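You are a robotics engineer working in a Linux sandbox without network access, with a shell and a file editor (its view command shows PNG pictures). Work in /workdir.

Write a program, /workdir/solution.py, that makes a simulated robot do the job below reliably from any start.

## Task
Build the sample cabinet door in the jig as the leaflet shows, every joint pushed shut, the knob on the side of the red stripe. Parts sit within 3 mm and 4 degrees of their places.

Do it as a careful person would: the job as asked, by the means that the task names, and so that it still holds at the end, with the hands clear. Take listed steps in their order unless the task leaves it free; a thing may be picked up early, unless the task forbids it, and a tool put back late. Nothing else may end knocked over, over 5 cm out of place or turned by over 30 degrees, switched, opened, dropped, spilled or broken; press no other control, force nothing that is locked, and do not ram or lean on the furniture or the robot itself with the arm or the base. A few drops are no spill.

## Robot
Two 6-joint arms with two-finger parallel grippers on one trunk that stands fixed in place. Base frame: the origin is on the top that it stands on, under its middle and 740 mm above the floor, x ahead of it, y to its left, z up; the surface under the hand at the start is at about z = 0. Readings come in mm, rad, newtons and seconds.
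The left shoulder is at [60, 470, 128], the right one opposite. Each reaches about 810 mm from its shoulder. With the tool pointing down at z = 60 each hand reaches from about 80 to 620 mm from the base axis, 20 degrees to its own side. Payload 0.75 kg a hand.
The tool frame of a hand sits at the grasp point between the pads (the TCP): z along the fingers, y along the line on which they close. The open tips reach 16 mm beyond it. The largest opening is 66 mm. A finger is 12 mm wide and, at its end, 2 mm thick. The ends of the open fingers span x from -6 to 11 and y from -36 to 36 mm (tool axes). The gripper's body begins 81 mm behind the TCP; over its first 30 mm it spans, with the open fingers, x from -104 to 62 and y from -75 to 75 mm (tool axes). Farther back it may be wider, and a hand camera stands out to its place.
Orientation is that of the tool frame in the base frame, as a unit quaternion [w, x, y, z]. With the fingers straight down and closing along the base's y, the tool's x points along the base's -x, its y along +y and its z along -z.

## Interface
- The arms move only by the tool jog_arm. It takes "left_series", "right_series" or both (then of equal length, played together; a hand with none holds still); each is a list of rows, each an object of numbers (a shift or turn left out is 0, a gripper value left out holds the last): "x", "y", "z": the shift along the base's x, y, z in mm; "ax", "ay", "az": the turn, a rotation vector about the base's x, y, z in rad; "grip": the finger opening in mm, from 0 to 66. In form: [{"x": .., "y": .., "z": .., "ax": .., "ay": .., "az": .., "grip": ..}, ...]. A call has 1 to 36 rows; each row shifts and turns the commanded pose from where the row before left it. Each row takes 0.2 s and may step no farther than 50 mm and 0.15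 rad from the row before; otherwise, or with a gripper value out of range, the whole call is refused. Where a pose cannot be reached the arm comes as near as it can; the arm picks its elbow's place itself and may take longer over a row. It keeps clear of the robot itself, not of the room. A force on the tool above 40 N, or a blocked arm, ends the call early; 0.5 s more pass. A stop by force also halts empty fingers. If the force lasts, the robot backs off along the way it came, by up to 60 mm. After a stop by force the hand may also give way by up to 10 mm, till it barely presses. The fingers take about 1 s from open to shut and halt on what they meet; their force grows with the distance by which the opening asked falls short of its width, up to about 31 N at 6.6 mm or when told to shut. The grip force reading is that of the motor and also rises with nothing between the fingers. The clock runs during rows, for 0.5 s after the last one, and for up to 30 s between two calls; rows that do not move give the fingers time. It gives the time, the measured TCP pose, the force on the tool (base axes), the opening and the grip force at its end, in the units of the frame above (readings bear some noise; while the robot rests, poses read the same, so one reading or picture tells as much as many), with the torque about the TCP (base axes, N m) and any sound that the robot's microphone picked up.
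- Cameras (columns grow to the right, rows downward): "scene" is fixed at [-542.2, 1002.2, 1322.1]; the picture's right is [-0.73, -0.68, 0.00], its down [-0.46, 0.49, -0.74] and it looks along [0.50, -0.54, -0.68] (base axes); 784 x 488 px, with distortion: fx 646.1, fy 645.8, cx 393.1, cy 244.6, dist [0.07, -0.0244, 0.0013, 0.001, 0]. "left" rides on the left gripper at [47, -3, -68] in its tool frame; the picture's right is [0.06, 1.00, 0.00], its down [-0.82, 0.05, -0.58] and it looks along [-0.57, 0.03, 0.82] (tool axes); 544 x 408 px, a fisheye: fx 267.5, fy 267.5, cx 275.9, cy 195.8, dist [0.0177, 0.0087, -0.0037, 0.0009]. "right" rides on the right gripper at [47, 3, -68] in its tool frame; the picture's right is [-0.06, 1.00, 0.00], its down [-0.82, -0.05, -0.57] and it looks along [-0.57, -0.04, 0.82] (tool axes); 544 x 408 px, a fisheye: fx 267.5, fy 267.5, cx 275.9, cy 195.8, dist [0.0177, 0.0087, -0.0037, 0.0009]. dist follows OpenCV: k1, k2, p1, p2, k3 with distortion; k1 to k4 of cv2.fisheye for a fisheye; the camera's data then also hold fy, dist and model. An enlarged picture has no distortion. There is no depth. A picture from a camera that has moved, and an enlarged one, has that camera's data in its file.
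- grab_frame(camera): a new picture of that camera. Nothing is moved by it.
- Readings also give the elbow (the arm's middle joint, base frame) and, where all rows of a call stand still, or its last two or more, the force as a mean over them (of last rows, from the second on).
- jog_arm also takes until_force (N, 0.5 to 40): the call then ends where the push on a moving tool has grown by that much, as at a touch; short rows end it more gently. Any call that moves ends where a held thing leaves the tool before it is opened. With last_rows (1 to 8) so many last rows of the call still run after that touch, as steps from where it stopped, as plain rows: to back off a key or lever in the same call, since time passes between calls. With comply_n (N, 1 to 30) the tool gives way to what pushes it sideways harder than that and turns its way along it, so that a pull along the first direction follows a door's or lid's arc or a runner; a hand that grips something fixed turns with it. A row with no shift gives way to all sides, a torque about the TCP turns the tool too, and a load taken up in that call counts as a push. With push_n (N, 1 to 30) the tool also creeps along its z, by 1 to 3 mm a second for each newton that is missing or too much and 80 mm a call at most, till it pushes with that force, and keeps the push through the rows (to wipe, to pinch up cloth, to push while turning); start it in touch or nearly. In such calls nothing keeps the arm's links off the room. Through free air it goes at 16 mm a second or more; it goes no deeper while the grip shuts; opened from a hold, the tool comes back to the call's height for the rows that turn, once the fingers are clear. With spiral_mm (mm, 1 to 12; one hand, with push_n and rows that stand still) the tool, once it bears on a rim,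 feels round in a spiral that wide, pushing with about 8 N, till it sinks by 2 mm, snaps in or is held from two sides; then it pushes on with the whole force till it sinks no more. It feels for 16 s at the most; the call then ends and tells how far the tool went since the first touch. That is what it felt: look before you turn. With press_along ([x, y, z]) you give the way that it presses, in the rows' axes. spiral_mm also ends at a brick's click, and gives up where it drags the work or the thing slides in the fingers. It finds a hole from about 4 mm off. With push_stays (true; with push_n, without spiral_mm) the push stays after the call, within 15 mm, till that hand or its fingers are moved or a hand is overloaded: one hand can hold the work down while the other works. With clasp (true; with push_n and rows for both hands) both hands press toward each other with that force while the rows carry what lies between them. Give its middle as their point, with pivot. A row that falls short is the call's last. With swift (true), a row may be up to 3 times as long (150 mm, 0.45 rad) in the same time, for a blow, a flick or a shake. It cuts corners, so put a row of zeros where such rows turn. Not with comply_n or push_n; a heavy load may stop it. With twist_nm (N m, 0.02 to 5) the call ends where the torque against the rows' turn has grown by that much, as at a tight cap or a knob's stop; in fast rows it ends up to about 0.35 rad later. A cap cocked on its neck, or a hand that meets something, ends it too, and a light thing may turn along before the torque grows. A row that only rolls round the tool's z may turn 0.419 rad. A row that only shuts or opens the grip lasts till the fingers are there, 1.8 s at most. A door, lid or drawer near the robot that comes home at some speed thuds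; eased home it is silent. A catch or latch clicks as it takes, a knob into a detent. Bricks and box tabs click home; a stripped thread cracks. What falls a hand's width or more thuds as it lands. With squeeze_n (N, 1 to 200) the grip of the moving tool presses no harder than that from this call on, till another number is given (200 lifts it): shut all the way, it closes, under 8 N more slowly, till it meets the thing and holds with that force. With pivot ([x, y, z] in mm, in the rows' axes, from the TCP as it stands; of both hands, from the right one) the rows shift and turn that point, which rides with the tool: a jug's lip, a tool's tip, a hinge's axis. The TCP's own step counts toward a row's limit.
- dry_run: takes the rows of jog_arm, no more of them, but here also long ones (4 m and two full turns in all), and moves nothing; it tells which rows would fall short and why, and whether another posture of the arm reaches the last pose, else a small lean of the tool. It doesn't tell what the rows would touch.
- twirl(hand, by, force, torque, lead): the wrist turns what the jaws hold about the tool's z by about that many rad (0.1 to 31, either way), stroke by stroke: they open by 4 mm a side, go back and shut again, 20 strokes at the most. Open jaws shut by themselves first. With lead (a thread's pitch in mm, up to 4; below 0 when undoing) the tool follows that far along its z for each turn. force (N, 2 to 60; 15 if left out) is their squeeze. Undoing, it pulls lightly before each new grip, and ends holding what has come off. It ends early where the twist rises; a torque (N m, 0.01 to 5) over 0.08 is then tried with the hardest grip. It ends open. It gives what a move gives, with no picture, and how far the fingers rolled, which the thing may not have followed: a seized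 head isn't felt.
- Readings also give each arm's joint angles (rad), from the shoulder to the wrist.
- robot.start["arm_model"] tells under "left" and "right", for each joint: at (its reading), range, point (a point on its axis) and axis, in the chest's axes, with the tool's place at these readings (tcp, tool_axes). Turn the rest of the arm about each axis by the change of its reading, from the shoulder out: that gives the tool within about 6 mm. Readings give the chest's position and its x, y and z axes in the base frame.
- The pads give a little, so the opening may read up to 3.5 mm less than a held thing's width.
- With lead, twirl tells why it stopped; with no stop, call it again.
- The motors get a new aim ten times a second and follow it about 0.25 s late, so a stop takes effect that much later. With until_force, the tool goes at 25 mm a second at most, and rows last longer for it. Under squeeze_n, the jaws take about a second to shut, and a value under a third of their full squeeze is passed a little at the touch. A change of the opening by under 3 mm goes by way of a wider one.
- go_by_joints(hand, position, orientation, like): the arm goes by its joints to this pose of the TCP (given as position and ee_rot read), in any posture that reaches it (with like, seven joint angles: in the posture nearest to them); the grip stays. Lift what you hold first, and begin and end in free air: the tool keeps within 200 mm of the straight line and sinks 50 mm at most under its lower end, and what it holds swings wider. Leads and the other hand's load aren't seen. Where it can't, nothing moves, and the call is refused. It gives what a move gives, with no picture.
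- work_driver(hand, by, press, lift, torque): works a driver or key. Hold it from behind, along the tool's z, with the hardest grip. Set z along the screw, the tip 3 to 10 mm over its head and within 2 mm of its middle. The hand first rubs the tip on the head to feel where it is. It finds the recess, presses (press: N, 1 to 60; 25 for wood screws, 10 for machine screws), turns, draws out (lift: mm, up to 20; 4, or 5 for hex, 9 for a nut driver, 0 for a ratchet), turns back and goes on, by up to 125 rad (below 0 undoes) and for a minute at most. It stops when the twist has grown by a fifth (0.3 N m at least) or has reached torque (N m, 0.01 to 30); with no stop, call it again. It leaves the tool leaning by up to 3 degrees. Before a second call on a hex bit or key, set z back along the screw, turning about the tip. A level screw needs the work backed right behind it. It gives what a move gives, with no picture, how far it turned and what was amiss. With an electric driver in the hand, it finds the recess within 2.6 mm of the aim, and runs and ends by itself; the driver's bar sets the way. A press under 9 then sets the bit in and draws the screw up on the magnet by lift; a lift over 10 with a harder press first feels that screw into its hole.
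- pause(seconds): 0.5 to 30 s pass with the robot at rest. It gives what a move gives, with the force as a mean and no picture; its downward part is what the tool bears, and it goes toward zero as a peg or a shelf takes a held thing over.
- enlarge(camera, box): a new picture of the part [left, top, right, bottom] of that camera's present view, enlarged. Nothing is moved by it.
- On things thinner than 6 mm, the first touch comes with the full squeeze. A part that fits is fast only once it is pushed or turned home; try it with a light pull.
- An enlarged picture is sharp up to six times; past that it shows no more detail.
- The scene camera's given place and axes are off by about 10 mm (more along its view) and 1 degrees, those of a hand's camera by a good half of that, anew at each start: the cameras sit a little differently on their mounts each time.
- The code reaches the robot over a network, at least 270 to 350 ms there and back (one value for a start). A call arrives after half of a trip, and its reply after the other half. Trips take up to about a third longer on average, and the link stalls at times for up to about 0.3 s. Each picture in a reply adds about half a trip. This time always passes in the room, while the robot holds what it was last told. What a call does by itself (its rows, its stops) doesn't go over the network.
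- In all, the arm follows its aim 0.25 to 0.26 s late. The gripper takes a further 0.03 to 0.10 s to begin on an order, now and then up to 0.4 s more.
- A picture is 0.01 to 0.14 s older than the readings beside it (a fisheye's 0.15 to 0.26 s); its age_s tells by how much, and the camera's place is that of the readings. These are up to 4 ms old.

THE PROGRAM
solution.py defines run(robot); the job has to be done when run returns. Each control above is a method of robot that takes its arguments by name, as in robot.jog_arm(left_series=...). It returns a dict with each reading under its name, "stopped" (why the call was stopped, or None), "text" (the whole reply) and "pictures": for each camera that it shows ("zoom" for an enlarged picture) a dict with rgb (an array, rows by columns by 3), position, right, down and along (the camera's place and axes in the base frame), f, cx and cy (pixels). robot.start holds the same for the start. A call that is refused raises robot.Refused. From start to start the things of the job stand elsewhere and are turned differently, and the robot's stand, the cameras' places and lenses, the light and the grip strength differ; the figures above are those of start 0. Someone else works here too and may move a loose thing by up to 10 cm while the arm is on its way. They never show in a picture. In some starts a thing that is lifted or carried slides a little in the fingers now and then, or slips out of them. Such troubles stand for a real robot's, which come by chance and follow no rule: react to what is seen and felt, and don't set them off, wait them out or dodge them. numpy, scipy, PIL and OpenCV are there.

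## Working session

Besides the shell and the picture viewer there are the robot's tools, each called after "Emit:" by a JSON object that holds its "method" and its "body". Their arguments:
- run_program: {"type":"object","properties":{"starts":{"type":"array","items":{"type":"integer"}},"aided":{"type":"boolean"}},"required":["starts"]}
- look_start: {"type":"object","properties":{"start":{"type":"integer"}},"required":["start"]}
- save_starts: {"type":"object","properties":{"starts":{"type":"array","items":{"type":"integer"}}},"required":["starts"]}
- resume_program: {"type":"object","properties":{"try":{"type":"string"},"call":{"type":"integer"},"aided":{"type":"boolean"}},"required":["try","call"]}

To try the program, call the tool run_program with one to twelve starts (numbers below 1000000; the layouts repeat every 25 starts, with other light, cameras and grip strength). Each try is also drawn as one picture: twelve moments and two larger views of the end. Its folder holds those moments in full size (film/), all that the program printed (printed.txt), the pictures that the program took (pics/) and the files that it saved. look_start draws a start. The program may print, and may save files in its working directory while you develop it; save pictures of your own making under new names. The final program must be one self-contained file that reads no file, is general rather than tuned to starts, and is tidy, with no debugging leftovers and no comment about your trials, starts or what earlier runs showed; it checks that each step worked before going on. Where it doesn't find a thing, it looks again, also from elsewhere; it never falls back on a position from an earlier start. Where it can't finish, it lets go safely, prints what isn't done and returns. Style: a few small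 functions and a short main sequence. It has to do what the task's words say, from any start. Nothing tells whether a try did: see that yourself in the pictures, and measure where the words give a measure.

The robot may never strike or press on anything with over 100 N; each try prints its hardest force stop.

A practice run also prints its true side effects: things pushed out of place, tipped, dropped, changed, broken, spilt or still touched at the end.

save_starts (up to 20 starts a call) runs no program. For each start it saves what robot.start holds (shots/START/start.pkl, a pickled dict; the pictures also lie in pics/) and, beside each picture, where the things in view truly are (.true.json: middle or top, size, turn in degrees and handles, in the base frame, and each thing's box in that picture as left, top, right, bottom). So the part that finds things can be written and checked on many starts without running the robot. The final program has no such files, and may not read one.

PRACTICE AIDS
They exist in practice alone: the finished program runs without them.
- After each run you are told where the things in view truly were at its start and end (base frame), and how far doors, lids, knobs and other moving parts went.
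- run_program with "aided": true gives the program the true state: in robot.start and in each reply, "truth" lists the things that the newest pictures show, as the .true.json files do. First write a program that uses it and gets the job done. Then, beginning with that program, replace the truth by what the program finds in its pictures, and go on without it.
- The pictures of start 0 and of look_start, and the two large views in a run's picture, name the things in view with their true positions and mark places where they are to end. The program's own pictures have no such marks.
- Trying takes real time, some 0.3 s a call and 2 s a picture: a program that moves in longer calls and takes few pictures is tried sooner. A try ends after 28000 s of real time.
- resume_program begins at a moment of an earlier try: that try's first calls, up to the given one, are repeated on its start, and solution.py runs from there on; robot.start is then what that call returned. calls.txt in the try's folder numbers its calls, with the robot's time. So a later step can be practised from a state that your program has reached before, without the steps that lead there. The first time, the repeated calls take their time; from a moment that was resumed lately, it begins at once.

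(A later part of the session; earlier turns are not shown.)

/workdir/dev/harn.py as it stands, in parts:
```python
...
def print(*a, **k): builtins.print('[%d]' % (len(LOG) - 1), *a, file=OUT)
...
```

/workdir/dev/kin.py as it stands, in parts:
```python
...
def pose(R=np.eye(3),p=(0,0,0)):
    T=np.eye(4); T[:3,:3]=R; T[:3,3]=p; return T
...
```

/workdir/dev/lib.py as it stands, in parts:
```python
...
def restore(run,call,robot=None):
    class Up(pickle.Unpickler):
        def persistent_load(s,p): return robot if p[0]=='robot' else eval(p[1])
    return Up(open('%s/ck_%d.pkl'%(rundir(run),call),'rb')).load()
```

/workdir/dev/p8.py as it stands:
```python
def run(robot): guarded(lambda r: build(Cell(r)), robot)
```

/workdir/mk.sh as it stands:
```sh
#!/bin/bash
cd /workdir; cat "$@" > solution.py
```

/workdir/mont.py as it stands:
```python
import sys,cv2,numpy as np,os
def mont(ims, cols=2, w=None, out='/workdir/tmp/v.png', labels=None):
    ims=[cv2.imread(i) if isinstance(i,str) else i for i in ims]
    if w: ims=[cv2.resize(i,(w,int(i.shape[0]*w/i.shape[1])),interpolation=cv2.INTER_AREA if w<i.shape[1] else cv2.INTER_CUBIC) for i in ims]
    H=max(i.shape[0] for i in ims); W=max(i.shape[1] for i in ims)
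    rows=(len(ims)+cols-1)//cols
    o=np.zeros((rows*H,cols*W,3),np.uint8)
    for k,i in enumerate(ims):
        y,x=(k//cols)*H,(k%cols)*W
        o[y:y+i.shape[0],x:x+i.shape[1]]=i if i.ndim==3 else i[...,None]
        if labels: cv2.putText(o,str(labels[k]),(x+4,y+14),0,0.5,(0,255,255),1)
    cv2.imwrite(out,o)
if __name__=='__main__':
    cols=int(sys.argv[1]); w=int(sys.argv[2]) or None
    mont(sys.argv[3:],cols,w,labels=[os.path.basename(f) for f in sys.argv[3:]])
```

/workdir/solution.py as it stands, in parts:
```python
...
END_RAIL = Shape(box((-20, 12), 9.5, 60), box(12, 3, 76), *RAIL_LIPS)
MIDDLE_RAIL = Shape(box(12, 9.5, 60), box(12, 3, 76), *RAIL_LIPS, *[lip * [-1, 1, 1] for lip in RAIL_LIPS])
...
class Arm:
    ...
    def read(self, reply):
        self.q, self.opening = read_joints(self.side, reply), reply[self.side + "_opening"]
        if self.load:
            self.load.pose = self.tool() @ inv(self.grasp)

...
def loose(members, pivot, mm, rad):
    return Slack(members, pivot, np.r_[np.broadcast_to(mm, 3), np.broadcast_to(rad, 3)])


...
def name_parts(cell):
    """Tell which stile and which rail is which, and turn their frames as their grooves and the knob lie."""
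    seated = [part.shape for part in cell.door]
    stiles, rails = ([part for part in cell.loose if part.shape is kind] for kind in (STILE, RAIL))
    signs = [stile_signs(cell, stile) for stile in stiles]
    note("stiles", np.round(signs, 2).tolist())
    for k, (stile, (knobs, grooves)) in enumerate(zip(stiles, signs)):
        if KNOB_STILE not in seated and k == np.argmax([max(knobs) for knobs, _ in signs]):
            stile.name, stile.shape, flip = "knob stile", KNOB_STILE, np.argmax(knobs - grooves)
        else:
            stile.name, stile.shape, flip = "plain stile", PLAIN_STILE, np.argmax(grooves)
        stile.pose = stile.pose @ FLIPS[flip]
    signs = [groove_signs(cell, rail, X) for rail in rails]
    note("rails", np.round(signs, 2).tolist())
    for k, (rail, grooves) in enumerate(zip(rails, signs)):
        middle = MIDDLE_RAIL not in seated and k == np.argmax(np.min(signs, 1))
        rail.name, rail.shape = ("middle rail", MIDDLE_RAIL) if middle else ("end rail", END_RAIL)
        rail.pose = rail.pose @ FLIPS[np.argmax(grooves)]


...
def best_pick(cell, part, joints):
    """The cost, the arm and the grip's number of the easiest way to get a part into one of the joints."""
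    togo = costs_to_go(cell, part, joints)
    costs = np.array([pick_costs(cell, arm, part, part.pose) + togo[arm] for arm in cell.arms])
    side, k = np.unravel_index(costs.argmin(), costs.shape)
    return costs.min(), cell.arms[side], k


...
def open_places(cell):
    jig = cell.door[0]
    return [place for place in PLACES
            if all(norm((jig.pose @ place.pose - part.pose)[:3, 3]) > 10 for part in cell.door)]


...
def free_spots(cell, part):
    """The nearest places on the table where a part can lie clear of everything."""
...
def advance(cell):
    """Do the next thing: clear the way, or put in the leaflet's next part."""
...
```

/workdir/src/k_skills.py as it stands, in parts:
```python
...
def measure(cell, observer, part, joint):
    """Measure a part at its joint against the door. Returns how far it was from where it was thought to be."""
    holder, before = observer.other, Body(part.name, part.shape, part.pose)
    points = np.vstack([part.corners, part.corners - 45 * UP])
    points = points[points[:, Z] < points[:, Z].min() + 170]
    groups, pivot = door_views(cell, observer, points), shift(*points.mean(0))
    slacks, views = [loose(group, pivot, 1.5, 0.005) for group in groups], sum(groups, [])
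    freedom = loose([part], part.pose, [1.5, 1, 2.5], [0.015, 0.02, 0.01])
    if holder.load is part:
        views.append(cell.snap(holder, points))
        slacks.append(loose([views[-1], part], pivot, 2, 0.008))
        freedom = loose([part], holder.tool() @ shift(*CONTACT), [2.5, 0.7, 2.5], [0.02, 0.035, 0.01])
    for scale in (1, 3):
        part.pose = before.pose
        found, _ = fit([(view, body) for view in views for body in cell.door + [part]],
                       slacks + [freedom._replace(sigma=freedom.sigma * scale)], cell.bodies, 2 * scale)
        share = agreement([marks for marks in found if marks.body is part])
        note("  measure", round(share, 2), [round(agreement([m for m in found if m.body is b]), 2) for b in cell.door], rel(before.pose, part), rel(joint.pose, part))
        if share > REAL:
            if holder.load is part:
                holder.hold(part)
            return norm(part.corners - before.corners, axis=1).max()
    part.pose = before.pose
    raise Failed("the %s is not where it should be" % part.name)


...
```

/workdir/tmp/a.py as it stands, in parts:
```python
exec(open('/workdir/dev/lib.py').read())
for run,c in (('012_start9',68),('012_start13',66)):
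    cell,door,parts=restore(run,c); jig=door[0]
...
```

```bash
cd /workdir && cat > dev/names.py <<'E'
# crude undefined/unused name check of solution.py
import ast,builtins,sys,symtable,re
src=open(sys.argv[1] if len(sys.argv)>1 else '/workdir/solution.py').read()
top=symtable.symtable(src,'s','exec'); defined={s.get_name() for s in top.get_symbols() if s.is_assigned() or s.is_imported() or s.is_namespace()}
def walk(t):
    for s in t.get_symbols():
        n=s.get_name()
        if s.is_referenced() and (s.is_global() or t is top) and n not in defined and not hasattr(builtins,n): print('undefined',n,'in',t.get_name())
    for c in t.get_children(): walk(c)
walk(top)
for n in sorted(defined):
    if len(re.findall(r'\b%s\b'%re.escape(n),src))<2: print('unused',n)
for m in re.findall(r'^    def (\w+)',src,re.M):
    if len(re.findall(r'\b%s\b'%m,src))<2: print('unused method',m)
E
./mk.sh src/*.py dev/harn.py dev/p8.py && python dev/names.py
cat > tmp/t30.py <<'E'
exec(open('/workdir/dev/lib.py').read())
cell,door,parts=restore('012_start9',68)
M={'end rail':END_RAIL,'middle rail':MIDDLE_RAIL}
for p in parts: p.shape=M.get(p.name,p.shape)
cell.door,cell.loose=list(door),list(parts)
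print([(b.name,b.pose[:3,3].round()) for b in cell.bodies])
for a in cell.arms: a.goal=a.q; a.width=66
def fit_part(cell,part,joints):
    t=time.time(); c,arm,k=best_pick(cell,part,joints); print('fit',part.name,round(c,1),arm.side,round(time.time()-t,1))
    part.pose=joints[0].pose; cell.loose.remove(part); cell.door.append(part)
def put_aside(cell,part):
    s=free_spots(cell,part); c,arm,k=best_pick(cell,part,s); print('aside',part.name,c); part.pose=s[0].pose
while open_places(cell):
    t=time.time(); advance(cell); print('   ',round(time.time()-t,1))
E
python tmp/t30.py
```

```text
unused least_squares
unused restore
unused method __getattr__
unused method persistent_id
[('leaflet', array([619.,  96.,   0.])), ('jig', array([312.,  29.,  -0.])), ('knob stile', array([ 160., -124.,   20.])), ('plain stile', array([464., -87.,  20.])), ('end rail', array([ 40., 150.,  10.])), ('end rail', array([604., 491.,  10.])), ('middle rail', array([476., 432.,  10.])), ('panel', array([ 323., -251.,   71.])), ('panel', array([ 232., -255.,   71.])), ('rail holder', array([328., 321.,  -1.])), ('panel holder', array([ 279., -253.,    0.]))]
fit plain stile 1.5 right 0.0
    0.4
fit end rail 3.6 left 0.1
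    0.7
fit end rail 3.7 left 0.0
    0.1
fit middle rail 3.8 left 0.1
    0.6
fit panel 1.9 right 0.1
    0.5
fit panel 2.0 right 0.0
    0.1
fit knob stile 1.0 left 0.0
    0.3
```

Emit:
{"method": "run_program", "body": {"starts": [9,13,22,3], "aided": true}}

```text
start 9: the program ran to its end; ended at 1708 s after 804 calls; force stops 0; side effects: none; picture: runs/015_start9/film.png
truly, at the start (base frame, mm): plain stile middle [462.0, -88.0, 20.0], turned -86.0 degrees; knob stile middle [149.0, -123.0, 20.0], turned -94.0 degrees; end rail middle [601.0, 489.0, 10.0], turned -105.0 degrees; end rail middle [38.0, 149.0, 10.0], turned -174.0 degrees; middle rail middle [473.0, 431.0, 10.0], turned -82.0 degrees; door panel middle [231.0, -255.0, 72.0], turned -87.0 degrees; door panel middle [321.0, -251.0, 72.0], turned -87.0 degrees; rail holder middle [325.0, 320.0, 12.0], turned -90.0 degrees; panel holder middle [278.0, -253.0, 13.0], turned -87.0 degrees; door leaflet middle [616.0, 95.0, 133.0], turned -88.0 degrees
truly, at the end (base frame, mm): plain stile middle [310.0, 30.0, 32.0], turned -90.0 degrees; knob stile middle [300.0, 30.0, 192.0], turned -90.0 degrees; end rail middle [309.0, -100.0, 112.0], turned 90.0 degrees; end rail middle [309.0, 160.0, 112.0], turned -90.0 degrees; middle rail middle [309.0, 30.0, 112.0], turned -90.0 degrees; door panel middle [309.0, 96.0, 112.0], turned -90.0 degrees; door panel middle [309.0, -36.0, 112.0], turned -90.0 degrees; seedling plug middle [305.0, -489.0, 33.0], turned 10.0 degrees; plant basket middle [225.0, -489.0, 25.0], turned -90.0 degrees; rail holder middle [325.0, 320.0, 12.0], turned -90.0 degrees; dome middle [385.0, -489.0, 18.0], turned 180.0 degrees; seedling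 plug middle [305.0, -572.0, 33.0], turned -40.0 degrees; panel holder middle [276.0, -254.0, 13.0], turned -87.0 degrees; dome middle [385.0, -572.0, 18.0], turned 180.0 degrees; seedling plug middle [305.0, -655.0, 33.0], turned -90.0 degrees

start 13: the program ran to its end; ended at 1127 s after 335 calls; force stops 0; side effects: none; picture: runs/015_start13/film.png
truly, at the start (base frame, mm): plain stile middle [428.0, -37.0, 20.0], turned 102.0 degrees; knob stile middle [117.0, 164.0, 20.0], turned 87.0 degrees; end rail middle [391.0, 188.0, 10.0], turned 102.0 degrees; end rail middle [225.0, 114.0, 10.0], turned 150.0 degrees; middle rail middle [217.0, 356.0, 10.0], turned -85.0 degrees; door panel middle [212.0, -329.0, 72.0], turned -127.0 degrees; door panel middle [283.0, -384.0, 72.0], turned -127.0 degrees; rail holder middle [325.0, 270.0, 12.0], turned -90.0 degrees; door leaflet middle [606.0, 68.0, 133.0], turned -88.0 degrees; panel holder middle [249.0, -358.0, 13.0], turned -127.0 degrees
truly, at the end (base frame, mm): plain stile middle [428.0, -37.0, 20.0], turned 102.0 degrees; knob stile middle [117.0, 164.0, 20.0], turned 87.0 degrees; end rail middle [391.0, 188.0, 10.0], turned 102.0 degrees; end rail middle [225.0, 114.0, 10.0], turned 150.0 degrees; middle rail middle [217.0, 356.0, 10.0], turned -85.0 degrees; door panel middle [212.0, -329.0, 72.0], turned -127.0 degrees; door panel middle [283.0, -384.0, 72.0], turned -127.0 degrees; rail holder middle [325.0, 270.0, 12.0], turned -90.0 degrees; panel holder middle [249.0, -358.0, 13.0], turned -127.0 degrees; plant basket middle [225.0, -539.0, 25.0], turned -90.0 degrees; seedling plug middle [305.0, -539.0, 33.0], turned 10.0 degrees; plant basket middle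 [225.0, -622.0, 25.0], turned -90.0 degrees; seedling plug middle [305.0, -622.0, 33.0], turned -40.0 degrees; dome middle [385.0, -539.0, 18.0], turned 180.0 degrees; dome middle [385.0, -622.0, 18.0], turned 180.0 degrees; plant basket middle [225.0, -705.0, 25.0], turned -90.0 degrees
Failed('the stile is not where it was')

start 22: the program ran to its end; ended at 1917 s after 710 calls; force stops 0; side effects: none; picture: runs/015_start22/film.png
truly, at the start (base frame, mm): plain stile middle [372.0, -60.0, 20.0], turned -76.0 degrees; knob stile middle [109.0, 72.0, 20.0], turned -95.0 degrees; end rail middle [425.0, 191.0, 10.0], turned 157.0 degrees; end rail middle [370.0, 402.0, 10.0], turned -71.0 degrees; middle rail middle [458.0, 316.0, 10.0], turned -134.0 degrees; door panel middle [195.0, -376.0, 72.0], turned -57.0 degrees; door panel middle [267.0, -329.0, 72.0], turned -57.0 degrees; dome middle [335.0, -539.0, 18.0], turned 180.0 degrees; seedling plug middle [255.0, -539.0, 33.0], turned 10.0 degrees; rail holder middle [275.0, 270.0, 12.0], turned -90.0 degrees; dome middle [335.0, -622.0, 18.0], turned 180.0 degrees; seedling plug middle [255.0, -622.0, 33.0], turned -40.0 degrees; panel holder middle [231.0, -353.0, 13.0], turned -57.0 degrees; plant basket middle [183.0, -543.0, 25.0], turned -90.0 degrees; dome middle [335.0, -705.0, 18.0], turned 180.0 degrees; door leaflet middle [564.0, -20.0, 133.0], turned -90.0 degrees
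truly, at the end (base frame, mm): plain stile middle [260.0, -19.0, 32.0], turned 90.0 degrees; knob stile middle [109.0, 72.0, 20.0], turned -95.0 degrees; end rail middle [425.0, 191.0, 10.0], turned 157.0 degrees; end rail middle [370.0, 402.0, 10.0], turned -71.0 degrees; middle rail middle [458.0, 316.0, 10.0], turned -134.0 degrees; door panel middle [195.0, -376.0, 72.0], turned -57.0 degrees; door panel middle [267.0, -329.0, 72.0], turned -57.0 degrees; rail holder middle [275.0, 270.0, 12.0], turned -90.0 degrees; panel holder middle [231.0, -353.0, 13.0], turned -57.0 degrees; seedling plug middle [255.0, -539.0, 33.0], turned 10.0 degrees; dome middle [335.0, -539.0, 18.0], turned 180.0 degrees; plant basket middle [183.0, -543.0, 25.0], turned -90.0 degrees; seedling plug middle [255.0, -622.0, 33.0], turned -40.0 degrees; dome middle [335.0, -622.0, 18.0], turned 180.0 degrees; door leaflet middle [564.0, -20.0, 133.0], turned -90.0 degrees; plant basket middle [175.0, -622.0, 25.0], turned -90.0 degrees
Failed('the plain stile does not sit in its place')

start 3: the program ran to its end; ended at 1868 s after 955 calls; force stops 0; side effects: none; picture: runs/015_start3/film.png
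truly, at the start (base frame, mm): plain stile middle [432.0, -149.0, 20.0], turned 78.0 degrees; knob stile middle [181.0, 1.0, 20.0], turned 72.0 degrees; end rail middle [188.0, 188.0, 10.0], turned 65.0 degrees; end rail middle [443.0, 98.0, 10.0], turned 72.0 degrees; middle rail middle [391.0, 200.0, 10.0], turned -86.0 degrees; door panel middle [182.0, -250.0, 72.0], turned -127.0 degrees; door panel middle [254.0, -304.0, 72.0], turned -127.0 degrees; panel holder middle [219.0, -278.0, 13.0], turned -127.0 degrees; rail holder middle [325.0, 270.0, 12.0], turned -90.0 degrees; door leaflet middle [614.0, -20.0, 133.0], turned -90.0 degrees; dome middle [385.0, -539.0, 18.0], turned 180.0 degrees; seedling plug middle [305.0, -539.0, 33.0], turned 10.0 degrees; plant basket middle [225.0, -539.0, 25.0], turned -90.0 degrees
truly, at the end (base frame, mm): plain stile middle [310.0, -20.0, 32.0], turned 90.0 degrees; knob stile middle [300.0, -20.0, 192.0], turned -90.0 degrees; end rail middle [310.0, 110.0, 112.0], turned -90.0 degrees; end rail middle [310.0, -150.0, 112.0], turned 90.0 degrees; middle rail middle [310.0, -20.0, 112.0], turned 90.0 degrees; door panel middle [310.0, -85.0, 112.0], turned -90.0 degrees; door panel middle [310.0, 45.0, 112.0], turned 90.0 degrees; seedling plug middle [305.0, -539.0, 33.0], turned 10.0 degrees; plant basket middle [225.0, -539.0, 25.0], turned -90.0 degrees; dome middle [385.0, -539.0, 18.0], turned 180.0 degrees; panel holder middle [219.0, -278.0, 13.0], turned -127.0 degrees; rail holder middle [325.0, 270.0, 12.0], turned -90.0 degrees; seedling plug middle [305.0, -622.0, 33.0], turned -40.0 degrees; plant basket middle [225.0, -622.0, 25.0], turned -90.0 degrees; dome middle [385.0, -622.0, 18.0], turned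 180.0 degrees
```

```bash
cd /workdir && grep -v "search" runs/015_start9/out.txt | cut -c1-200
```

```text
[55] stiles [[[0.15, 1.22, 0.02, -0.04], [0.33, 0.33, 0.33, 0.33]], [[0.04, -0.23, 0.01, 0.01], [0.33, 0.33, 0.33, 0.33]]]
[70] rails [[1.02, 0.14], [1.79, 1.54], [1.07, 0.2]]
[70] CK advance 70
[75]   sight plain stile 0.74 [-1.   0.6 -2.2 -0.4  0.4  0.1]
[79]   sight plain stile 0.73 [-0.1 -0.1 -0.2  0.2  0.   0. ]
[90]   grip right 19 18.3 [ 0.11 -0.22  0.31  0.01  0.01 -0.  ] [0. 0. 9.] [ 0.  0. -1.]
[92] CK plain stile 92
[102]   measure 0.73 [np.float64(0.57)] [ 4.2 -0.5  6.1 -0.9 -1.6  0. ] [ 3.5 -0.7 44.6 -0.9 -1.2 -0.2]
[112]   measure 0.73 [np.float64(0.58)] [-0.2 -1.6  3.5  0.  -0.2 -0.1] [-0.1 -1.9 45.7  0.1 -0.5  0.1]
[121]   measure 0.7 [np.float64(0.56)] [-1.9  1.5 -4.2 -0.6  0.4  0.5] [-2.   1.3 36.1 -0.3  0.3  0.7]
[131]   measure 0.7 [np.float64(0.58)] [ 0.3 -3.  -1.4  0.3  0.2 -0.8] [ 0.1 -3.  37.4  0.1  0.4 -0.8]
[138]   lowered [ 1.1 -0.7  1.3 -0.1 -0.4 -0.1] [10. 20.  6.]
[140]   pressed [ 0.5 -0.5  1.7 -0.1 -0.3 -0.1] [ -9. -16.  -5.]
[153]   measure 0.76 [np.float64(0.47)] [ 0.7  0.2 -0.3  1.  -0.   0.3] [ 0.7  0.2 -0.3  1.  -0.   0.3]
[153] CK advance 153
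[157]   sight end rail 0.71 [1.3 0.  2.2 0.2 0.1 0.4]
[162]   sight end rail 0.74 [ 0.1  0.8 -0.1 -0.   0.  -0. ]
[173]   grip left 40 38.9 [ 0.74 -0.53  0.59 -0.   -0.   -0.  ] [0. 0. 0.] [-0.   -0.97 -0.26]
[178]   sight end rail 0.68 [-0.3 -1.1  2.2  0.3 -1.5 -0.1]
[181]   sight end rail 0.69 [-0.3  0.4 -0.1 -0.4 -0.2 -0.1]
[204]   grip right 19 17.9 [-0.3   4.05 -0.68  0.    0.   -0.  ] [  0.   0. -15.] [0. 0. 1.]
[209] CK end rail 209
[220]   measure 0.68 [np.float64(0.55), np.float64(0.61)] [ 1.6  1.4 -4.7 -0.7  2.6 -0.1] [  2.2   1.9 -37.9  -0.6   2.5  -0.1]
[229]   measure 0.7 [np.float64(0.55), np.float64(0.66)] [ 0.7  0.2 -1.3 -0.  -0.2 -0.1] [  1.    0.6 -39.4  -0.2   0.1  -0.4]
[241]   lowered [-0.5  0.7 -0.5 -0.2  0.7 -0.1] [ 4.  5. 19.]
[243]   pressed [-0.6 -0.  -0.5 -0.4  1.1 -0.1] [6. 9. 7.]
[254]   measure 0.7 [np.float64(0.52), np.float64(0.56)] [ 0.8  0.5 -0.1  0.7  0.1 -0.2] [ 0.8  0.5 -0.1  0.7  0.1 -0.2]
[254] CK advance 254
[256]   sight end rail 0.75 [ 0.7  0.9  1.1  0.2 -0.2 -0.3]
[260]   sight end rail 0.74 [-0.2  0.   0.   0.3 -0.   0.1]
[271]   grip left 40 38.9 [ 0.48  0.23 -0.1  -0.    0.   -0.01] [0. 0. 0.] [-0. -1. -0.]
[276]   sight end rail 0.69 [-0.2  0.5 -3.9 -0.3 -0.5  0. ]
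[280]   sight end rail 0.64 [-0.5  0.2 -0.3 -0.1  0.1  0.1]
[293]   grip right 19 18.2 [-0.85 -2.09 -0.72 -0.01 -0.    0.  ] [ 0.  0. 46.] [-0.71  0.   -0.71]
[298] CK end rail 298
[308]   measure 0.66 [np.float64(0.58), np.float64(0.67), np.float64(0.74)] [ 2.5 -0.2  5.3 -0.2  1.2 -0.3] [ 2.  -1.2 42.1 -0.6  1.3  0.1]
[318]   measure 0.72 [np.float64(0.56), np.float64(0.69), np.float64(0.74)] [-0.  -0.8  0.2  0.4 -0.2  0.3] [-0.2 -2.  36.1 -0.  -0.3  0.1]
[326]   lowered [-2.   1.6 16.5 -0.2  0.7 -0.2] [11. 20.  9.]
[338]   measure 0.72 [np.float64(0.57), np.float64(0.66), np.float64(0.71)] [-2.2  2.9  4.   0.2 -0.  -0.5] [-2.3  3.1 37.6  0.1 -0.2 -0.5]
[348]   measure 0.66 [np.float64(0.56), np.float64(0.68), np.float64(0.74)] [-0.1  0.   1.7  0.4  0.1 -0. ] [-0.6 -0.7 37.1  0.2  0.   0.2]
[359]   lowered [ 1.2 -0.6 -4.6  0.   0.6  0.2] [ 9. 16.  2.]
[361]   pressed [ 2.7 -1.6 -6.4  0.2  1.3  0.4] [11. 20.  3.]
[372]   measure 0.71 [np.float64(0.52), np.float64(0.65), np.float64(0.74)] [ 2.3 -0.3  0.3 -0.2  0.2  0.1] [ 2.3 -0.3  0.3 -0.2  0.2  0.1]
[372] CK advance 372
[374]   sight middle rail 0.75 [-0.6  0.3 -1.2 -0.7  0.2 -0.4]
[379]   sight middle rail 0.69 [-0.   0.1 -0.7 -0.1 -0.  -0.1]
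[390]   grip left 40 39.0 [-0.34 -0.18  0.41  0.   -0.   -0.  ] [0. 0. 0.] [-0. -1. -0.]
[394]   sight middle rail 0.65 [-0.4  1.5 -1.1  1.  -0.2  0.7]
[398]   sight middle rail 0.67 [-0.2 -0.4 -0.4  0.   0.1  0.2]
[421]   grip right 19 18.0 [-0.38  2.76 -0.74  0.    0.   -0.01] [ 0.  0. 15.] [ 0.26  0.   -0.97]
[426] CK middle rail 426
[436]   measure 0.68 [np.float64(0.57), np.float64(0.68), np.float64(0.73), np.float64(0.53)] [ 1.2 -0.1  5.5 -0.1 -0.5 -1.2] [ 1.6  0.5 42.5 -0.1 -0.7 -0.8]
[446]   measure 0.67 [np.float64(0.58), np.float64(0.68), np.float64(0.73), np.float64(0.66)] [-1.6  0.9  0.2 -0.7  0.2  1.1] [-1.7  0.4 38.7 -1.  -0.1  1. ]
[456]   measure 0.68 [np.float64(0.59), np.float64(0.69), np.float64(0.73), np.float64(0.68)] [ 1.4 -2.1 -1.2  0.2 -0.4 -0.1] [ 0.8 -2.5 33.   0.  -0.3  0.2]
[467]   measure 0.68 [np.float64(0.59), np.float64(0.68), np.float64(0.73), np.float64(0.69)] [-0.9 -1.1 -1.   0.2  0.  -0.2] [-0.4 -0.8 33.3  0.2  0.1 -0.1]
[477]   lowered [ 0.7  0.2 -1.6  0.  -0.2  0.3] [ 8. 12. 14.]
[479]   pressed [-0.   0.5 -1.6  0.  -0.8  0.8] [5. 9. 4.]
[490]   measure 0.68 [np.float64(0.55), np.float64(0.66), np.float64(0.7), np.float64(0.68)] [-0.4 -0.3  0.2  0.6 -0.1  0.7] [-0.4 -0.3  0.2  0.6 -0.1  0.7]
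[490] CK advance 490
[493]   sight panel 0.76 [-0.2 -0.3 -1.  -0.7  0.3 -0.3]
[496]   sight panel 0.74 [ 0.2  0.  -0.2 -0.   0.1  0. ]
[509]   grip right 6 5.0 [ 0.82 -0.72 -0.25  0.   -0.    0.  ] [ 0.  0. 48.] [ 0.5   0.   -0.87]
[511] CK panel 511
[521]   measure 0.74 [np.float64(0.65), np.float64(0.67), np.float64(0.72), np.float64(0.39), np.float64(0.64)] [-3.1  2.9  5.  -0.5 -1.1  0.2] [ -3.2   0.3 167.5  -0.7  -1.3  -0. ]
[531]   measure 0.76 [np.float64(0.63), np.float64(0.65), np.float64(0.71), np.float64(0.5), np.float64(0.63)] [0.4 0.3 0.3 0.2 0.  0.2] [  0.8  -2.2 163.3   0.1   0.1   0.4]
[574]   lowered [-3.8  3.2  0.5 -0.1 -0.1 -0.7] [1. 3. 6.]
[576]   pressed [-5.6  6.8  1.8 -0.9 -0.7 -1.5] [11. 14.  2.]
[587]   measure 0.47 [np.float64(0.56), np.float64(0.65), np.float64(0.68), np.float64(0.64), np.float64(0.69)] [ 0.  -0.  -0.8  0.   0.1 -0. ] [ 0.  -0.  -0.8  0.   0.1 -0. ]
[587]   measure 0.47 [np.float64(0.56), np.float64(0.65), np.float64(0.68), np.float64(0.64), np.float64(0.7)] [ 0.3  0.3 -1.1 -0.   0.4 -0. ] [ 0.3  0.3 -1.1 -0.   0.4 -0. ]
[587] CK advance 587
[590]   sight panel 0.76 [-0.4  1.2 -1.6  0.6 -0.4 -0. ]
[593]   sight panel 0.73 [ 0.4  0.1  0.5 -0.1  0.1  0. ]
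[618]   grip right 6 4.9 [-0.13  0.   -0.35  0.   -0.   -0.  ] [0. 0. 0.] [-0.26  0.   -0.97]
[622]   sight panel 0.67 [ 1.3 -1.5  1.9 -0.7 -0.1 -0.4]
[626]   sight panel 0.73 [-0.1 -0.6  0.5  0.3  0.   0.1]
[639]   grip left 6 5.2 [ 0.09  0.33 -0.25 -0.01  0.01  0.  ] [  0.   0. -48.] [-0.26  0.    0.97]
[644] CK panel 644
[655]   measure 0.73 [np.float64(0.64), np.float64(0.69), np.float64(0.65), np.float64(0.68), np.float64(0.6), np.float64(0.53)] [-3.  -2.4 -1.7 -0.7 -0.  -0.1] [  -2.     0.4 -162.4   -0.9    0.2   -
[664]   measure 0.65 [np.float64(0.58), np.float64(0.68), np.float64(0.66), np.float64(0.69), np.float64(0.63), np.float64(0.59)] [ 0.1  0.   0.8 -0.1  0.2 -0.3] [  -0.     2.5 -164.5   -0.3   -0.2   
[707]   lowered [ 1.1 -2.7 -1.7  0.1 -0.3 -0.1] [ 5. -4. 14.]
[709]   pressed [ 1.3 -4.8 -1.8  0.2 -0.6 -0.2] [  8. -11.   1.]
[720]   measure 0.5 [np.float64(0.5), np.float64(0.68), np.float64(0.54), np.float64(0.63), np.float64(0.65), np.float64(0.62)] [-0.  -0.   1.4  0.   0.1 -0. ] [-0.  -0.   1.4  0.   0.1 -0. ]
[720] CK advance 720
[723]   sight knob stile 0.69 [-2.7 -1.   1.7  0.3 -0.  -0.1]
[727]   sight knob stile 0.74 [-0.3 -0.1  0.6 -0.2  0.1  0.1]
[739]   grip left 19 18.5 [ 0.   -0.35  0.36  0.    0.   -0.  ] [0. 0. 9.] [ 0.26  0.   -0.97]
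[741] CK knob stile 741
[752]   measure 0.74 [np.float64(0.61), np.float64(0.67), np.float64(0.64), np.float64(0.65), np.float64(0.64), np.float64(0.55), np.float64(0.53)] [ 3.9 -1.5  1.2  0.7  0.1 -0.2] [ 4.  -1.5 36.5  0.8
[761]   measure 0.71 [np.float64(0.6), np.float64(0.66), np.float64(0.62), np.float64(0.66), np.float64(0.61), np.float64(0.53), np.float64(0.57)] [-0.6 -1.5  2.  -0.1 -0.3 -0.1] [-0.9 -0.9 40.4 -0.  
[771]   measure 0.72 [np.float64(0.56), np.float64(0.65), np.float64(0.66), np.float64(0.68), np.float64(0.63), np.float64(0.55), np.float64(0.53)] [ 1.3  0.6  1.5  0.5 -0.2  0.3] [ 0.6  1.1 38.8  0.6
[780]   measure 0.72 [np.float64(0.59), np.float64(0.65), np.float64(0.66), np.float64(0.65), np.float64(0.59), np.float64(0.56), np.float64(0.54)] [-0.1  0.9 -2.3 -0.6  0.3 -0. ] [ 0.4  1.1 34.4 -0.8
[791]   lowered [ 0.1 -0.1  1.9 -0.1 -0.3  0. ] [ 11. -16.  10.]
[793]   pressed [-0.1 -0.4  1.9 -0.1 -0.5 -0. ] [ 2. -2.  0.]
[803]   measure 0.71 [np.float64(0.54), np.float64(0.59), np.float64(0.68), np.float64(0.68), np.float64(0.56), 0.0, 0.0] [-0.4 -0.  -0.3 -0.1 -0.  -0. ] [-0.4 -0.  -0.3 -0.1 -0.  -0. ]
[804] END sim 1707.4 cpu 55 MB 378 pics 190
```

View /workdir/runs/015_start9/film.png

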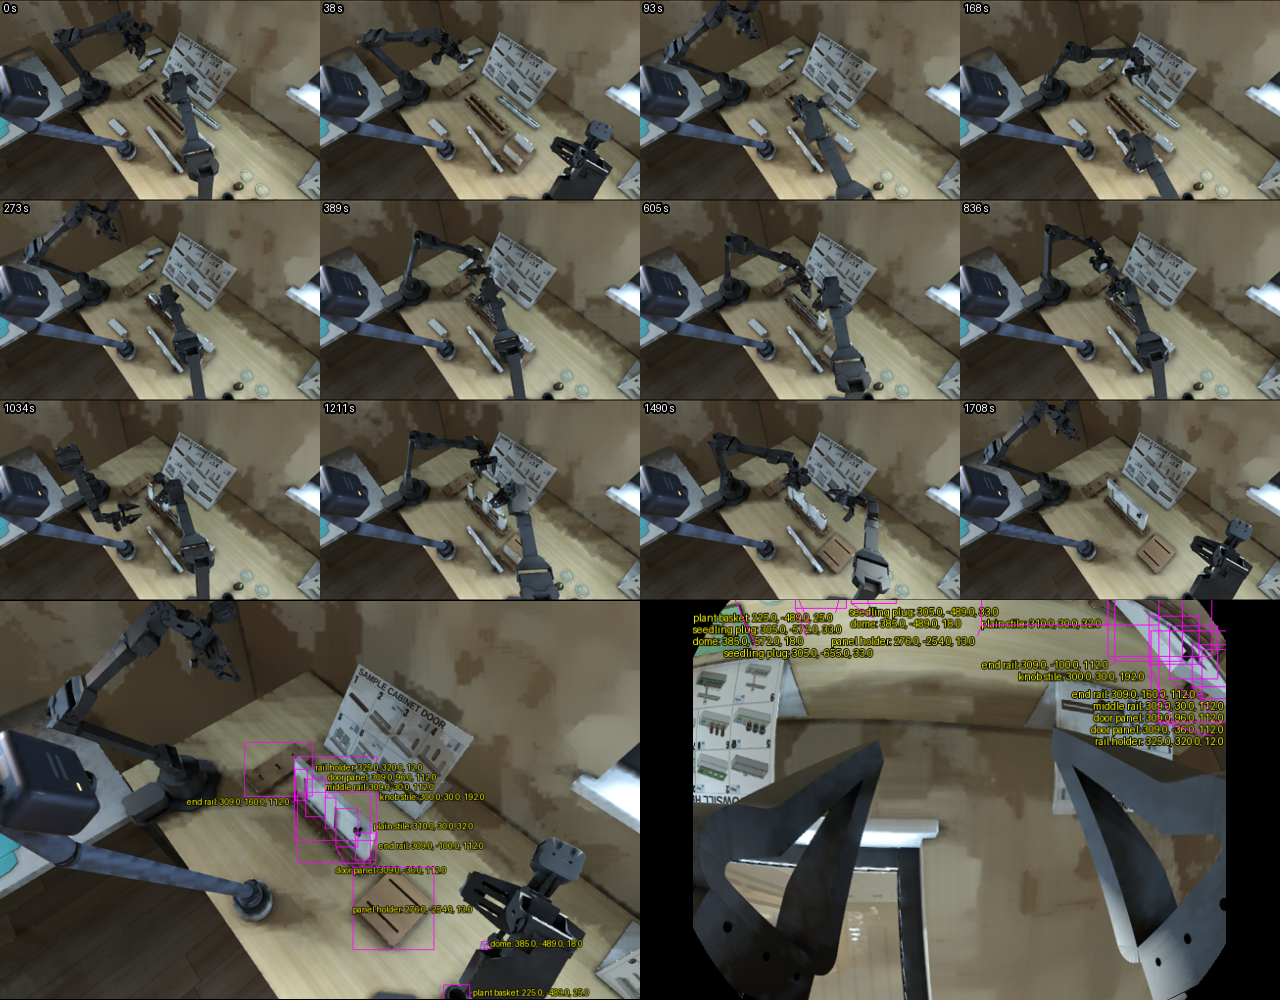

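```bash
cd /workdir && sed -i 's/\[round(agreement(\[m for m in found if m.body is b\]), 2) for b in cell.door\]/np.round([agreement([m for m in found if m.body is b]) for b in cell.door], 2)/' src/k_skills.py; clean(){ sed 's/np.float64(\([0-9.]*\))/\1/g' $1; }; clean runs/015_start13/out.txt | cut -c1-200 | head -40; echo; clean runs/015_start22/out.txt | grep -v search | cut -c1-200 | head -60
```

```text
[45]    search jig 0.57 [307. -20.   4.]
[45]    search stile 0.49 [ 99. 169.  23.]
[45]    search stile 0.6 [427. -35.  24.]
[45]    search rail 0.58 [221. 119.  14.]
[45]    search rail 0.53 [389. 194.  17.]
[45]    search rail 0.6 [219. 358.  32.]
[45]    search panel 0.59 [ 207. -327.   73.]
[45]    search panel 0.57 [ 279. -383.   74.]
[45]    search rail holder 0.5 [322. 277.   3.]
[47] Trouble: the stile is not where it was.
[85]    search jig 0.58 [307. -20.   5.]
[85]    search stile 0.48 [106. 165.  24.]
[85]    search stile 0.6 [426. -36.  26.]
[85]    search rail 0.57 [220. 119.  14.]
[85]    search rail 0.53 [388. 193.  19.]
[85]    search rail 0.59 [218. 358.  34.]
[85]    search panel 0.57 [ 207. -328.   74.]
[85]    search panel 0.47 [ 280. -385.   71.]
[85]    search rail holder 0.48 [322. 277.   5.]
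[93] stiles [[[0.85, -0.05, -0.01, -0.01], [0.33, 0.33, 0.33, 0.33]], [[-0.03, -0.07, -0.08, -0.06], [0.33, 0.33, 0.33, 0.33]]]
[105] Trouble: the rail is not where it was.
[144]    search jig 0.58 [306. -20.   6.]
[144]    search stile 0.49 [100. 169.  27.]
[144]    search stile 0.6 [426. -35.  25.]
[144]    search rail 0.59 [220. 119.  17.]
[144]    search rail 0.53 [387. 193.  21.]
[144]    search rail 0.62 [219. 358.  33.]
[144]    search panel 0.59 [ 207. -328.   73.]
[144]    search panel 0.55 [ 279. -383.   75.]
[144]    search rail holder 0.48 [320. 277.   3.]
[146] Trouble: the stile is not where it was.
[185]    search jig 0.58 [307. -20.   5.]
[185]    search stile 0.51 [106. 165.  25.]
[185]    search stile 0.62 [426. -35.  25.]
[185]    search rail 0.6 [221. 119.  16.]
[185]    search rail 0.53 [387. 193.  19.]
[185]    search rail 0.59 [219. 357.  35.]
[185]    search panel 0.57 [ 207. -327.   73.]
[185]    search panel 0.51 [ 279. -383.   74.]
[185]    search rail holder 0.48 [322. 276.   5.]

[54] stiles [[[0.14, 1.23, -0.05, 0.05], [0.33, 0.33, 0.33, 0.33]], [[0.04, -0.11, -0.12, 0.0], [0.33, 0.33, 0.33, 0.33]]]
[67] rails [[1.16, 0.92], [0.76, 0.11], [0.15, 1.55]]
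[67] CK advance 67
[70]   sight plain stile 0.74 [-0.7  0.4 -1.3  0.7  0.3  0. ]
[75]   sight plain stile 0.71 [-0.1  0.   0.2  0.4  0.1  0.1]
[86]   grip right 19 18.4 [-0.04  0.14  0.24 -0.    0.    0.  ] [0. 0. 9.] [ 0.  0. -1.]
[89] CK plain stile 89
[101]   measure 0.7 [0.6] [ 3.1  2.5  6.4  0.9  0.  -0.6] [ 1.8  2.3 45.9  0.8  0.2 -0.7]
[110]   measure 0.7 [0.6] [-3.  -3.1  1.1  0.5  0.5  0.8] [-3.  -3.1 41.8  0.4  0.6  0.6]
[119]   measure 0.68 [0.6] [-2.   1.   0.4 -1.6  0.3 -0. ] [-3.1  1.4 40.  -1.7  0.5  0.1]
[129]   measure 0.71 [0.59] [ 1.9 -1.3  0.5  0.3 -0.1 -0.1] [ 1.8 -1.  40.3  0.6 -0.  -0. ]
[137]   lowered [ 1.8 -0.3 -0.7 -0.1  0.5  0. ] [ -8. -18.   2.]
[139]   pressed [ 1.8 -0.5 -0.8  0.   1.   0.1] [ 4. 11. -0.]
[150]   measure 0.72 [0.56] [ 1.5  2.3  2.7 -0.2  0.3 -0.3] [ 1.5  2.3  2.7 -0.2  0.3 -0.3]
[150] Trouble: the plain stile does not sit in its place.
[197] stiles [[[1.28, 0.15, 0.08, -0.05], [0.33, 0.33, 0.33, 0.33]], [[-0.07, 0.05, -0.01, -0.09], [0.33, 0.33, 0.33, 0.33]]]
[210] rails [[0.79, 0.12], [1.2, 0.86], [1.5, 0.14]]
[210] CK advance 210
[214]   sight plain stile 0.74 [-0.8  1.1 -1.   0.8  0.3  0.1]
[219]   sight plain stile 0.7 [-0.1 -0.2  0.6 -0.  -0.1  0.1]
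[231]   grip right 19 18.3 [-0.02  0.02 -0.01  0.   -0.   -0.01] [0. 0. 9.] [ 0.  0. -1.]
[232] STOP stopped in row 8 (right hand): the held thing left the tool; the commanded pose is now the measured one
[232] Trouble: the plain stile slipped out of the fingers.
[282] stiles [[[1.27, 0.14, 0.08, -0.06], [0.33, 0.33, 0.33, 0.33]], [[-0.03, 0.03, -0.0, -0.05], [0.33, 0.33, 0.33, 0.33]]]
[296] rails [[1.48, 0.13], [0.77, 0.12], [1.15, 0.88]]
[296] CK advance 296
[300]   sight plain stile 0.55 [ 0.2 -7.9 -7.3  0.8 -0.   0.2]
[304]   sight plain stile 0.63 [-0.  -1.7 -2.   0.8  0.3  0.1]
[315]   grip right 19 0.1 [ 0.03  0.22 -0.87  0.   -0.01  0.  ] [0. 0. 9.] [ 0.  0. -1.]
[315] Trouble: the fingers did not meet the plain stile.
[365] stiles [[[1.25, 0.15, 0.06, -0.05], [0.33, 0.33, 0.33, 0.33]], [[-0.1, 0.01, -0.01, -0.06], [0.33, 0.33, 0.33, 0.33]]]
[379] rails [[0.8, 0.12], [1.46, 0.14], [1.19, 0.82]]
[379] CK advance 379
[383]   sight plain stile 0.66 [-0.1 -5.3  2.  -0.1 -1.2 -0.3]
[387]   sight plain stile 0.64 [ 0.3 -1.1  0.3  1.  -1.  -0.2]
[398]   grip right 19 0.1 [ 0.73  0.33  0.21  0.01 -0.01 -0.  ] [0. 0. 9.] [ 0.  0. -1.]
[398] Trouble: the fingers did not meet the plain stile.
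[448] stiles [[[0.15, 1.22, -0.04, 0.07], [0.33, 0.33, 0.33, 0.33]], [[-0.09, -0.07, 0.0, -0.02], [0.33, 0.33, 0.33, 0.33]]]
[461] rails [[1.14, 0.94], [0.78, 0.11], [1.46, 0.14]]
[461] CK advance 461
[465]   sight plain stile 0.63 [-0.7 -5.7 -4.7  0.2  1.  -0.2]
[469]   sight plain stile 0.64 [ 0.2 -0.9  0.6  0.6 -0.1 -0.1]
[480]   grip right 19 5.6 [-0.27 -1.02 -3.44  0.01 -0.01  0.  ] [0. 0. 9.] [ 0.  0. -1.]
[480] Trouble: the fingers did not meet the plain stile.
[530] stiles [[[0.15, 1.3, -0.05, 0.04], [0.33, 0.33, 0.33, 0.33]], [[-0.01, -0.11, -0.07, -0.28], [0.33, 0.33, 0.33, 0.33]]]
[543] rails [[0.81, 0.12], [1.47, 0.14], [1.39, 0.89]]
[543] CK advance 543
[547]   sight plain stile 0.58 [ 0.4  2.4 -3.8  0.7  2.1  0.1]
[551]   sight plain stile 0.55 [-0.2  0.   0.3 -0.4  0.5  0.4]
[560] Trouble: the fingers were held back at the plain stile.
[610] stiles [[[0.15, 1.25, -0.04, 0.05], [0.33, 0.33, 0.33, 0.33]], [[-0.1, -0.15, -0.01, -0.11], [0.33, 0.33, 0.33, 0.33]]]
[624] rails [[1.11, 0.85], [1.44, 0.12], [0.75, 0.12]]
[624] CK advance 624
[627]   sight plain stile 0.68 [ 0.1  0.7 -0.1  0.8  0.2  0.1]
[632]   sight plain stile 0.68 [-0.2 -0.2  0.1 -0.5  0.   0. ]
[643]   grip right 19 18.8 [-0.46 -0.31  0.12  0.01 -0.    0.  ] [0. 0. 9.] [ 0.  0. -1.]
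[645] CK plain stile 645
[657]   measure 0.71 [0.61] [ 1.4  3.7  5.7  1.3  0.7 -0.5] [ 1.3  3.1 44.2  1.1  0.7 -0.5]
[668]   measure 0.71 [0.59] [-1.4 -3.2  1.7 -1.   0.1  0.6] [-1.5 -2.9 41.2 -1.1  0.1  0.8]
[678]   measure 0.71 [0.62] [-2.4 -0.3  1.6  0.9 -0.   0. ] [-2.7  0.4 42.3  0.8 -0.3  0.3]
```

```bash
cd /workdir && clean(){ sed 's/np.float64(\([0-9.]*\))/\1/g' $1; }; clean runs/015_start3/out.txt | grep -v "search\|sight" | sed 's/measure \([0-9.]*\) \[[^]]*\]/measure \1/' | cut -c1-160
```

```text
[55] stiles [[[0.94, 0.05, -0.01, -0.02], [0.33, 0.33, 0.33, 0.33]], [[-0.08, -0.06, -0.05, -0.02], [0.33, 0.33, 0.33, 0.33]]]
[68] rails [[0.13, 0.96], [0.75, 1.11], [0.1, 1.08]]
[68] CK advance 68
[68] put aside middle rail
[85]   grip left 24 23.3 [-0.37 -0.06 -0.75  0.   -0.   -0.  ] [  0.   0. -70.] [0.   0.97 0.26]
[112]   grip right 19 18.2 [ 2.26 -3.54  0.01 -0.01 -0.    0.  ] [ 0.  0. 15.] [-0.5   0.   -0.87]
[137]   grip left 40 39.1 [ 1.78  0.47 -0.46  0.   -0.   -0.  ] [0. 0. 0.] [0. 1. 0.]
[157] CK advance 157
[176]   grip right 19 18.8 [-0.14 -0.38  0.48  0.01 -0.    0.  ] [0. 0. 9.] [ 0.  0. -1.]
[178] CK plain stile 178
[190]   measure 0.66 [ 1.3 -1.9  4.8 -0.2 -0.4 -0.4] [ 1.1 -2.6 42.8 -0.1 -0.2 -0.5]
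[200]   measure 0.69 [-3.   2.7  2.6 -0.3 -0.4  0.9] [-2.6  1.7 42.5 -0.4 -0.4  1.3]
[211]   measure 0.7 [ 3.1 -2.8  5.1 -0.3 -0.5 -0.7] [ 4.1 -4.3 46.9 -0.2 -0.6 -0.9]
[222]   measure 0.7 [ 0.3 -1.   5.5 -0.3 -0.5  0.2] [ 0.7 -1.2 48.3 -0.5 -0.9  0.2]
[231]   lowered [ 3.  -0.2  1.2  0.2 -0.1  0.2] [ 7. 15.  8.]
[233]   pressed [ 2.9 -0.3  1.6  0.5  0.5  0.2] [-11. -19.  -3.]
[244]   measure 0.73 [ 2.1 -0.4  0.1  0.4 -0.   0. ] [ 2.1 -0.4  0.1  0.4 -0.   0. ]
[244] CK advance 244
[261]   grip left 40 39.3 [-0.16 -0.76 -0.23  0.   -0.    0.  ] [0. 0. 0.] [ 0.    0.97 -0.26]
[294]   grip right 19 18.4 [ 1.88 -3.34  1.77 -0.01  0.    0.  ] [  0.   0. -15.] [0. 0. 1.]
[299] CK end rail 299
[309]   measure 0.68 [-0.4 -2.2  2.8 -1.  -0.   0.1] [ -1.5  -1.4 -32.   -0.8  -0.1  -0. ]
[321]   measure 0.63 [-0.5  2.4 -5.9  0.1  0.6 -0.2] [ -0.9   3.2 -39.    0.2   0.2  -0.2]
[331]   measure 0.71 [-0.5 -1.1  0.  -0.1 -0.2  0. ] [  1.    0.1 -35.9  -0.3   0.1   0.2]
[342]   lowered [ 0.3  1.6 -0.1 -0.7  0.3  0. ] [ 6.  4. 20.]
[344]   pressed [ 0.5  1.1 -0.1 -0.8  0.4  0. ] [-1. -1.  2.]
[355]   measure 0.69 [ 1.8  1.1 -0.4  0.5 -0.   0.2] [ 1.8  1.1 -0.4  0.5 -0.   0.2]
[355] CK advance 355
[375]   grip left 40 39.1 [ 0.72 -1.32 -1.2  -0.    0.    0.  ] [0. 0. 0.] [ 0.    0.71 -0.71]
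[377] CK end rail 377
[389]   measure 0.56 [ 0.8  1.8  0.5  0.1 -0.9 -0.2] [ 1.3  3.1 37.   0.4 -1.  -0.3]
[400]   measure 0.47 [ 3.4 -0.6 -1.4 -0.3 -0.5  0.1] [ 3.7  0.  35.1 -0.4 -0.3  0.4]
[410]   measure 0.45 [-1.4  0.9  0.9  0.7 -0.  -0.5] [-1.3  1.7 36.8  0.7  0.1 -0.6]
[410]   measure 0.62 [-0.7 -0.2 12.3  0.5 -0.3 -0.3] [-0.6  0.5 48.1  0.5 -0.2 -0.4]
[419]   measure 0.62 [-1.3  1.6 -1.2 -0.4  0.1  0.5] [-2.   2.  36.2 -0.2  0.1  0.2]
[430]   lowered [ 0.2  1.6  2.   0.7 -0.3 -0.6] [-2. -1. 14.]
[432]   pressed [-0.4  1.1  1.8  1.5 -0.1 -2.1] [  3. -13.   6.]
[444]   measure 0.7 [-0.2  0.7  0.  -0.7 -0.3 -0.7] [-0.2  0.7  0.  -0.7 -0.3 -0.7]
[444] CK advance 444
[462]   grip left 40 39.4 [-0.22 -0.15  0.36 -0.   -0.    0.  ] [0. 0. 0.] [0. 1. 0.]
[494]   grip right 19 17.8 [-2.26  1.51 -0.    0.    0.   -0.01] [  0.   0. -15.] [0.26 0.   0.97]
[499] CK middle rail 499
[510]   measure 0.64 [-1.6 -1.5 -4.8 -0.3  0.6  0.1] [ -0.3   0.2 -41.3  -0.4   0.8   0. ]
[520]   measure 0.67 [ 0.6 -0.2 -0.4 -0.2 -0.1 -0.3] [  2.1   0.6 -37.7   0.    0.   -0. ]
[531]   lowered [ 0.3  1.  -0.7 -0.1  0.6 -0.1] [ 7.  8. 16.]
[533]   pressed [-0.3 -0.3 -0.6  0.2  0.7 -0.8] [ 3.  6. -0.]
[544]   measure 0.66 [-0.5  0.2 -0.2  0.3 -0.2 -0.2] [-0.5  0.2 -0.2  0.3 -0.2 -0.2]
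[544] CK advance 544
[564]   grip right 6 5.3 [ 0.2   0.85  0.91  0.01  0.01 -0.01] [ 0.  0. 48.] [ 0.26  0.   -0.97]
[566] CK panel 566
[576]   measure 0.72 [ 1.9  5.  -0.6 -1.  -2.4 -0.2] [  1.    2.8 162.3  -1.2  -2.6   0.1]
[586]   measure 0.66 [ 0.9  0.6  1.2 -0.1 -0.   0.2] [  0.4  -3.7 163.8  -0.    0.4   0. ]
[598]   lowered [ -2.1  -2.2 127.9  -0.9  -0.8   0.3] [11. 16. 18.]
[608]   measure 0.66 [ 0.8 -0.2  0.2 -0.5  0.2 -0.2] [  0.1  -2.7 160.9  -0.4   0.4   0.1]
[619]   lowered [  1.2  -1.6 126.9  -0.6  -1.    0.3] [11. 15. 17.]
[629]   measure 0.68 [-1.  -1.1  0.2  0.   1.1  0.1] [ -0.3  -4.8 162.7  -0.1   1.2  -0.2]
[639]   measure 0.64 [-0.6  0.5  1.5  0.1 -0.2  0. ] [ -1.2  -3.1 164.6   0.2  -0.3  -0. ]
[651]   lowered [ -0.5  -1.6 127.1  -0.9  -1.    0.7] [10. 15. 16.]
[663]   measure 0.66 [-0.9 -0.6  0.4 -0.3  0.6 -0.1] [ -0.9  -3.4 163.   -0.3   0.6  -0.1]
[706]   lowered [-2.3  3.   0.3 -0.5 -0.3  0.9] [ 8.  8. 16.]
[708]   pressed [-2.7  6.3  0.  -0.4 -0.6  1.4] [ 9. 12.  3.]
[720]   measure 0.6 [-0.5  0.  -0.2 -0.  -0.   0. ] [-0.5  0.  -0.2 -0.  -0.   0. ]
[720] CK advance 720
[752]   grip right 6 5.2 [ 0.6   1.29 -0.87 -0.   -0.01  0.01] [0. 0. 0.] [ 0.26  0.   -0.97]
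[776]   grip left 6 5.2 [ 0.66 -0.42  0.76 -0.01 -0.   -0.01] [  0.   0. -48.] [0.5  0.   0.87]
[781] CK panel 781
[791]   measure 0.69 [ 1.8  1.7 -0.2  0.2 -0.2 -0.1] [   0.2   -0.9 -163.1    0.6   -0.6   -0.4]
[801]   measure 0.64 [ 0.2  0.  -0.5  0.1  0.1  0.1] [  -1.1   -3.8 -163.4   -0.     0.2    0.1]
[813]   lowered [   0.1   -2.9 -126.5    0.4    1.1   -0.6] [ 11. -13.  12.]
[824]   measure 0.6 [ 0.6 -1.1 -1.3  0.5 -1.  -0. ] [   1.9   -4.2 -164.8    0.5   -0.8   -0.2]
[834]   measure 0.67 [-0.3 -0.4 -0.4 -0.5 -0.  -0. ] [  -1.    -2.7 -162.8   -0.3   -0.2   -0. ]
[877]   lowered [-7.9  1.7 -1.7  0.8  0.7 -1.3] [ 2. -5. 10.]
[879]   pressed [-20.7   9.   -6.7   2.1   2.1  -3.1] [ 10. -18.   3.]
[890]   measure 0.5 [-0.  -0.   0.4 -0.  -0.  -0. ] [-0.  -0.   0.4 -0.  -0.  -0. ]
[890] CK advance 890
[909]   grip right 19 18.6 [-0.3  -0.59 -1.81 -0.    0.   -0.  ] [0. 0. 9.] [-0.26  0.   -0.97]
[912] CK knob stile 912
[922]   measure 0.69 [ 4.9 -3.   0.5  0.7  0.4 -0. ] [ 4.5 -2.2 34.9  0.6  0.4  0.1]
[931]   measure 0.72 [ 0.1 -0.1  0.6  0.1  0.1  0.1] [-1.1  0.4 36.9  0.3  0.2  0.1]
[942]   lowered [ 0.7 -0.1  0.5 -0.2  0.4 -0.5] [12. 17. 10.]
[944]   pressed [ 0.9 -1.2  3.  -0.6  0.7 -0.7] [ -9. -11. -10.]
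[954]   measure 0.69 [-0.3  0.3  0.1 -0.4  0.  -0.1] [-0.3  0.3  0.1 -0.4  0.  -0.1]
[955] END sim 1867.4 cpu 59 MB 379 pics 209
```

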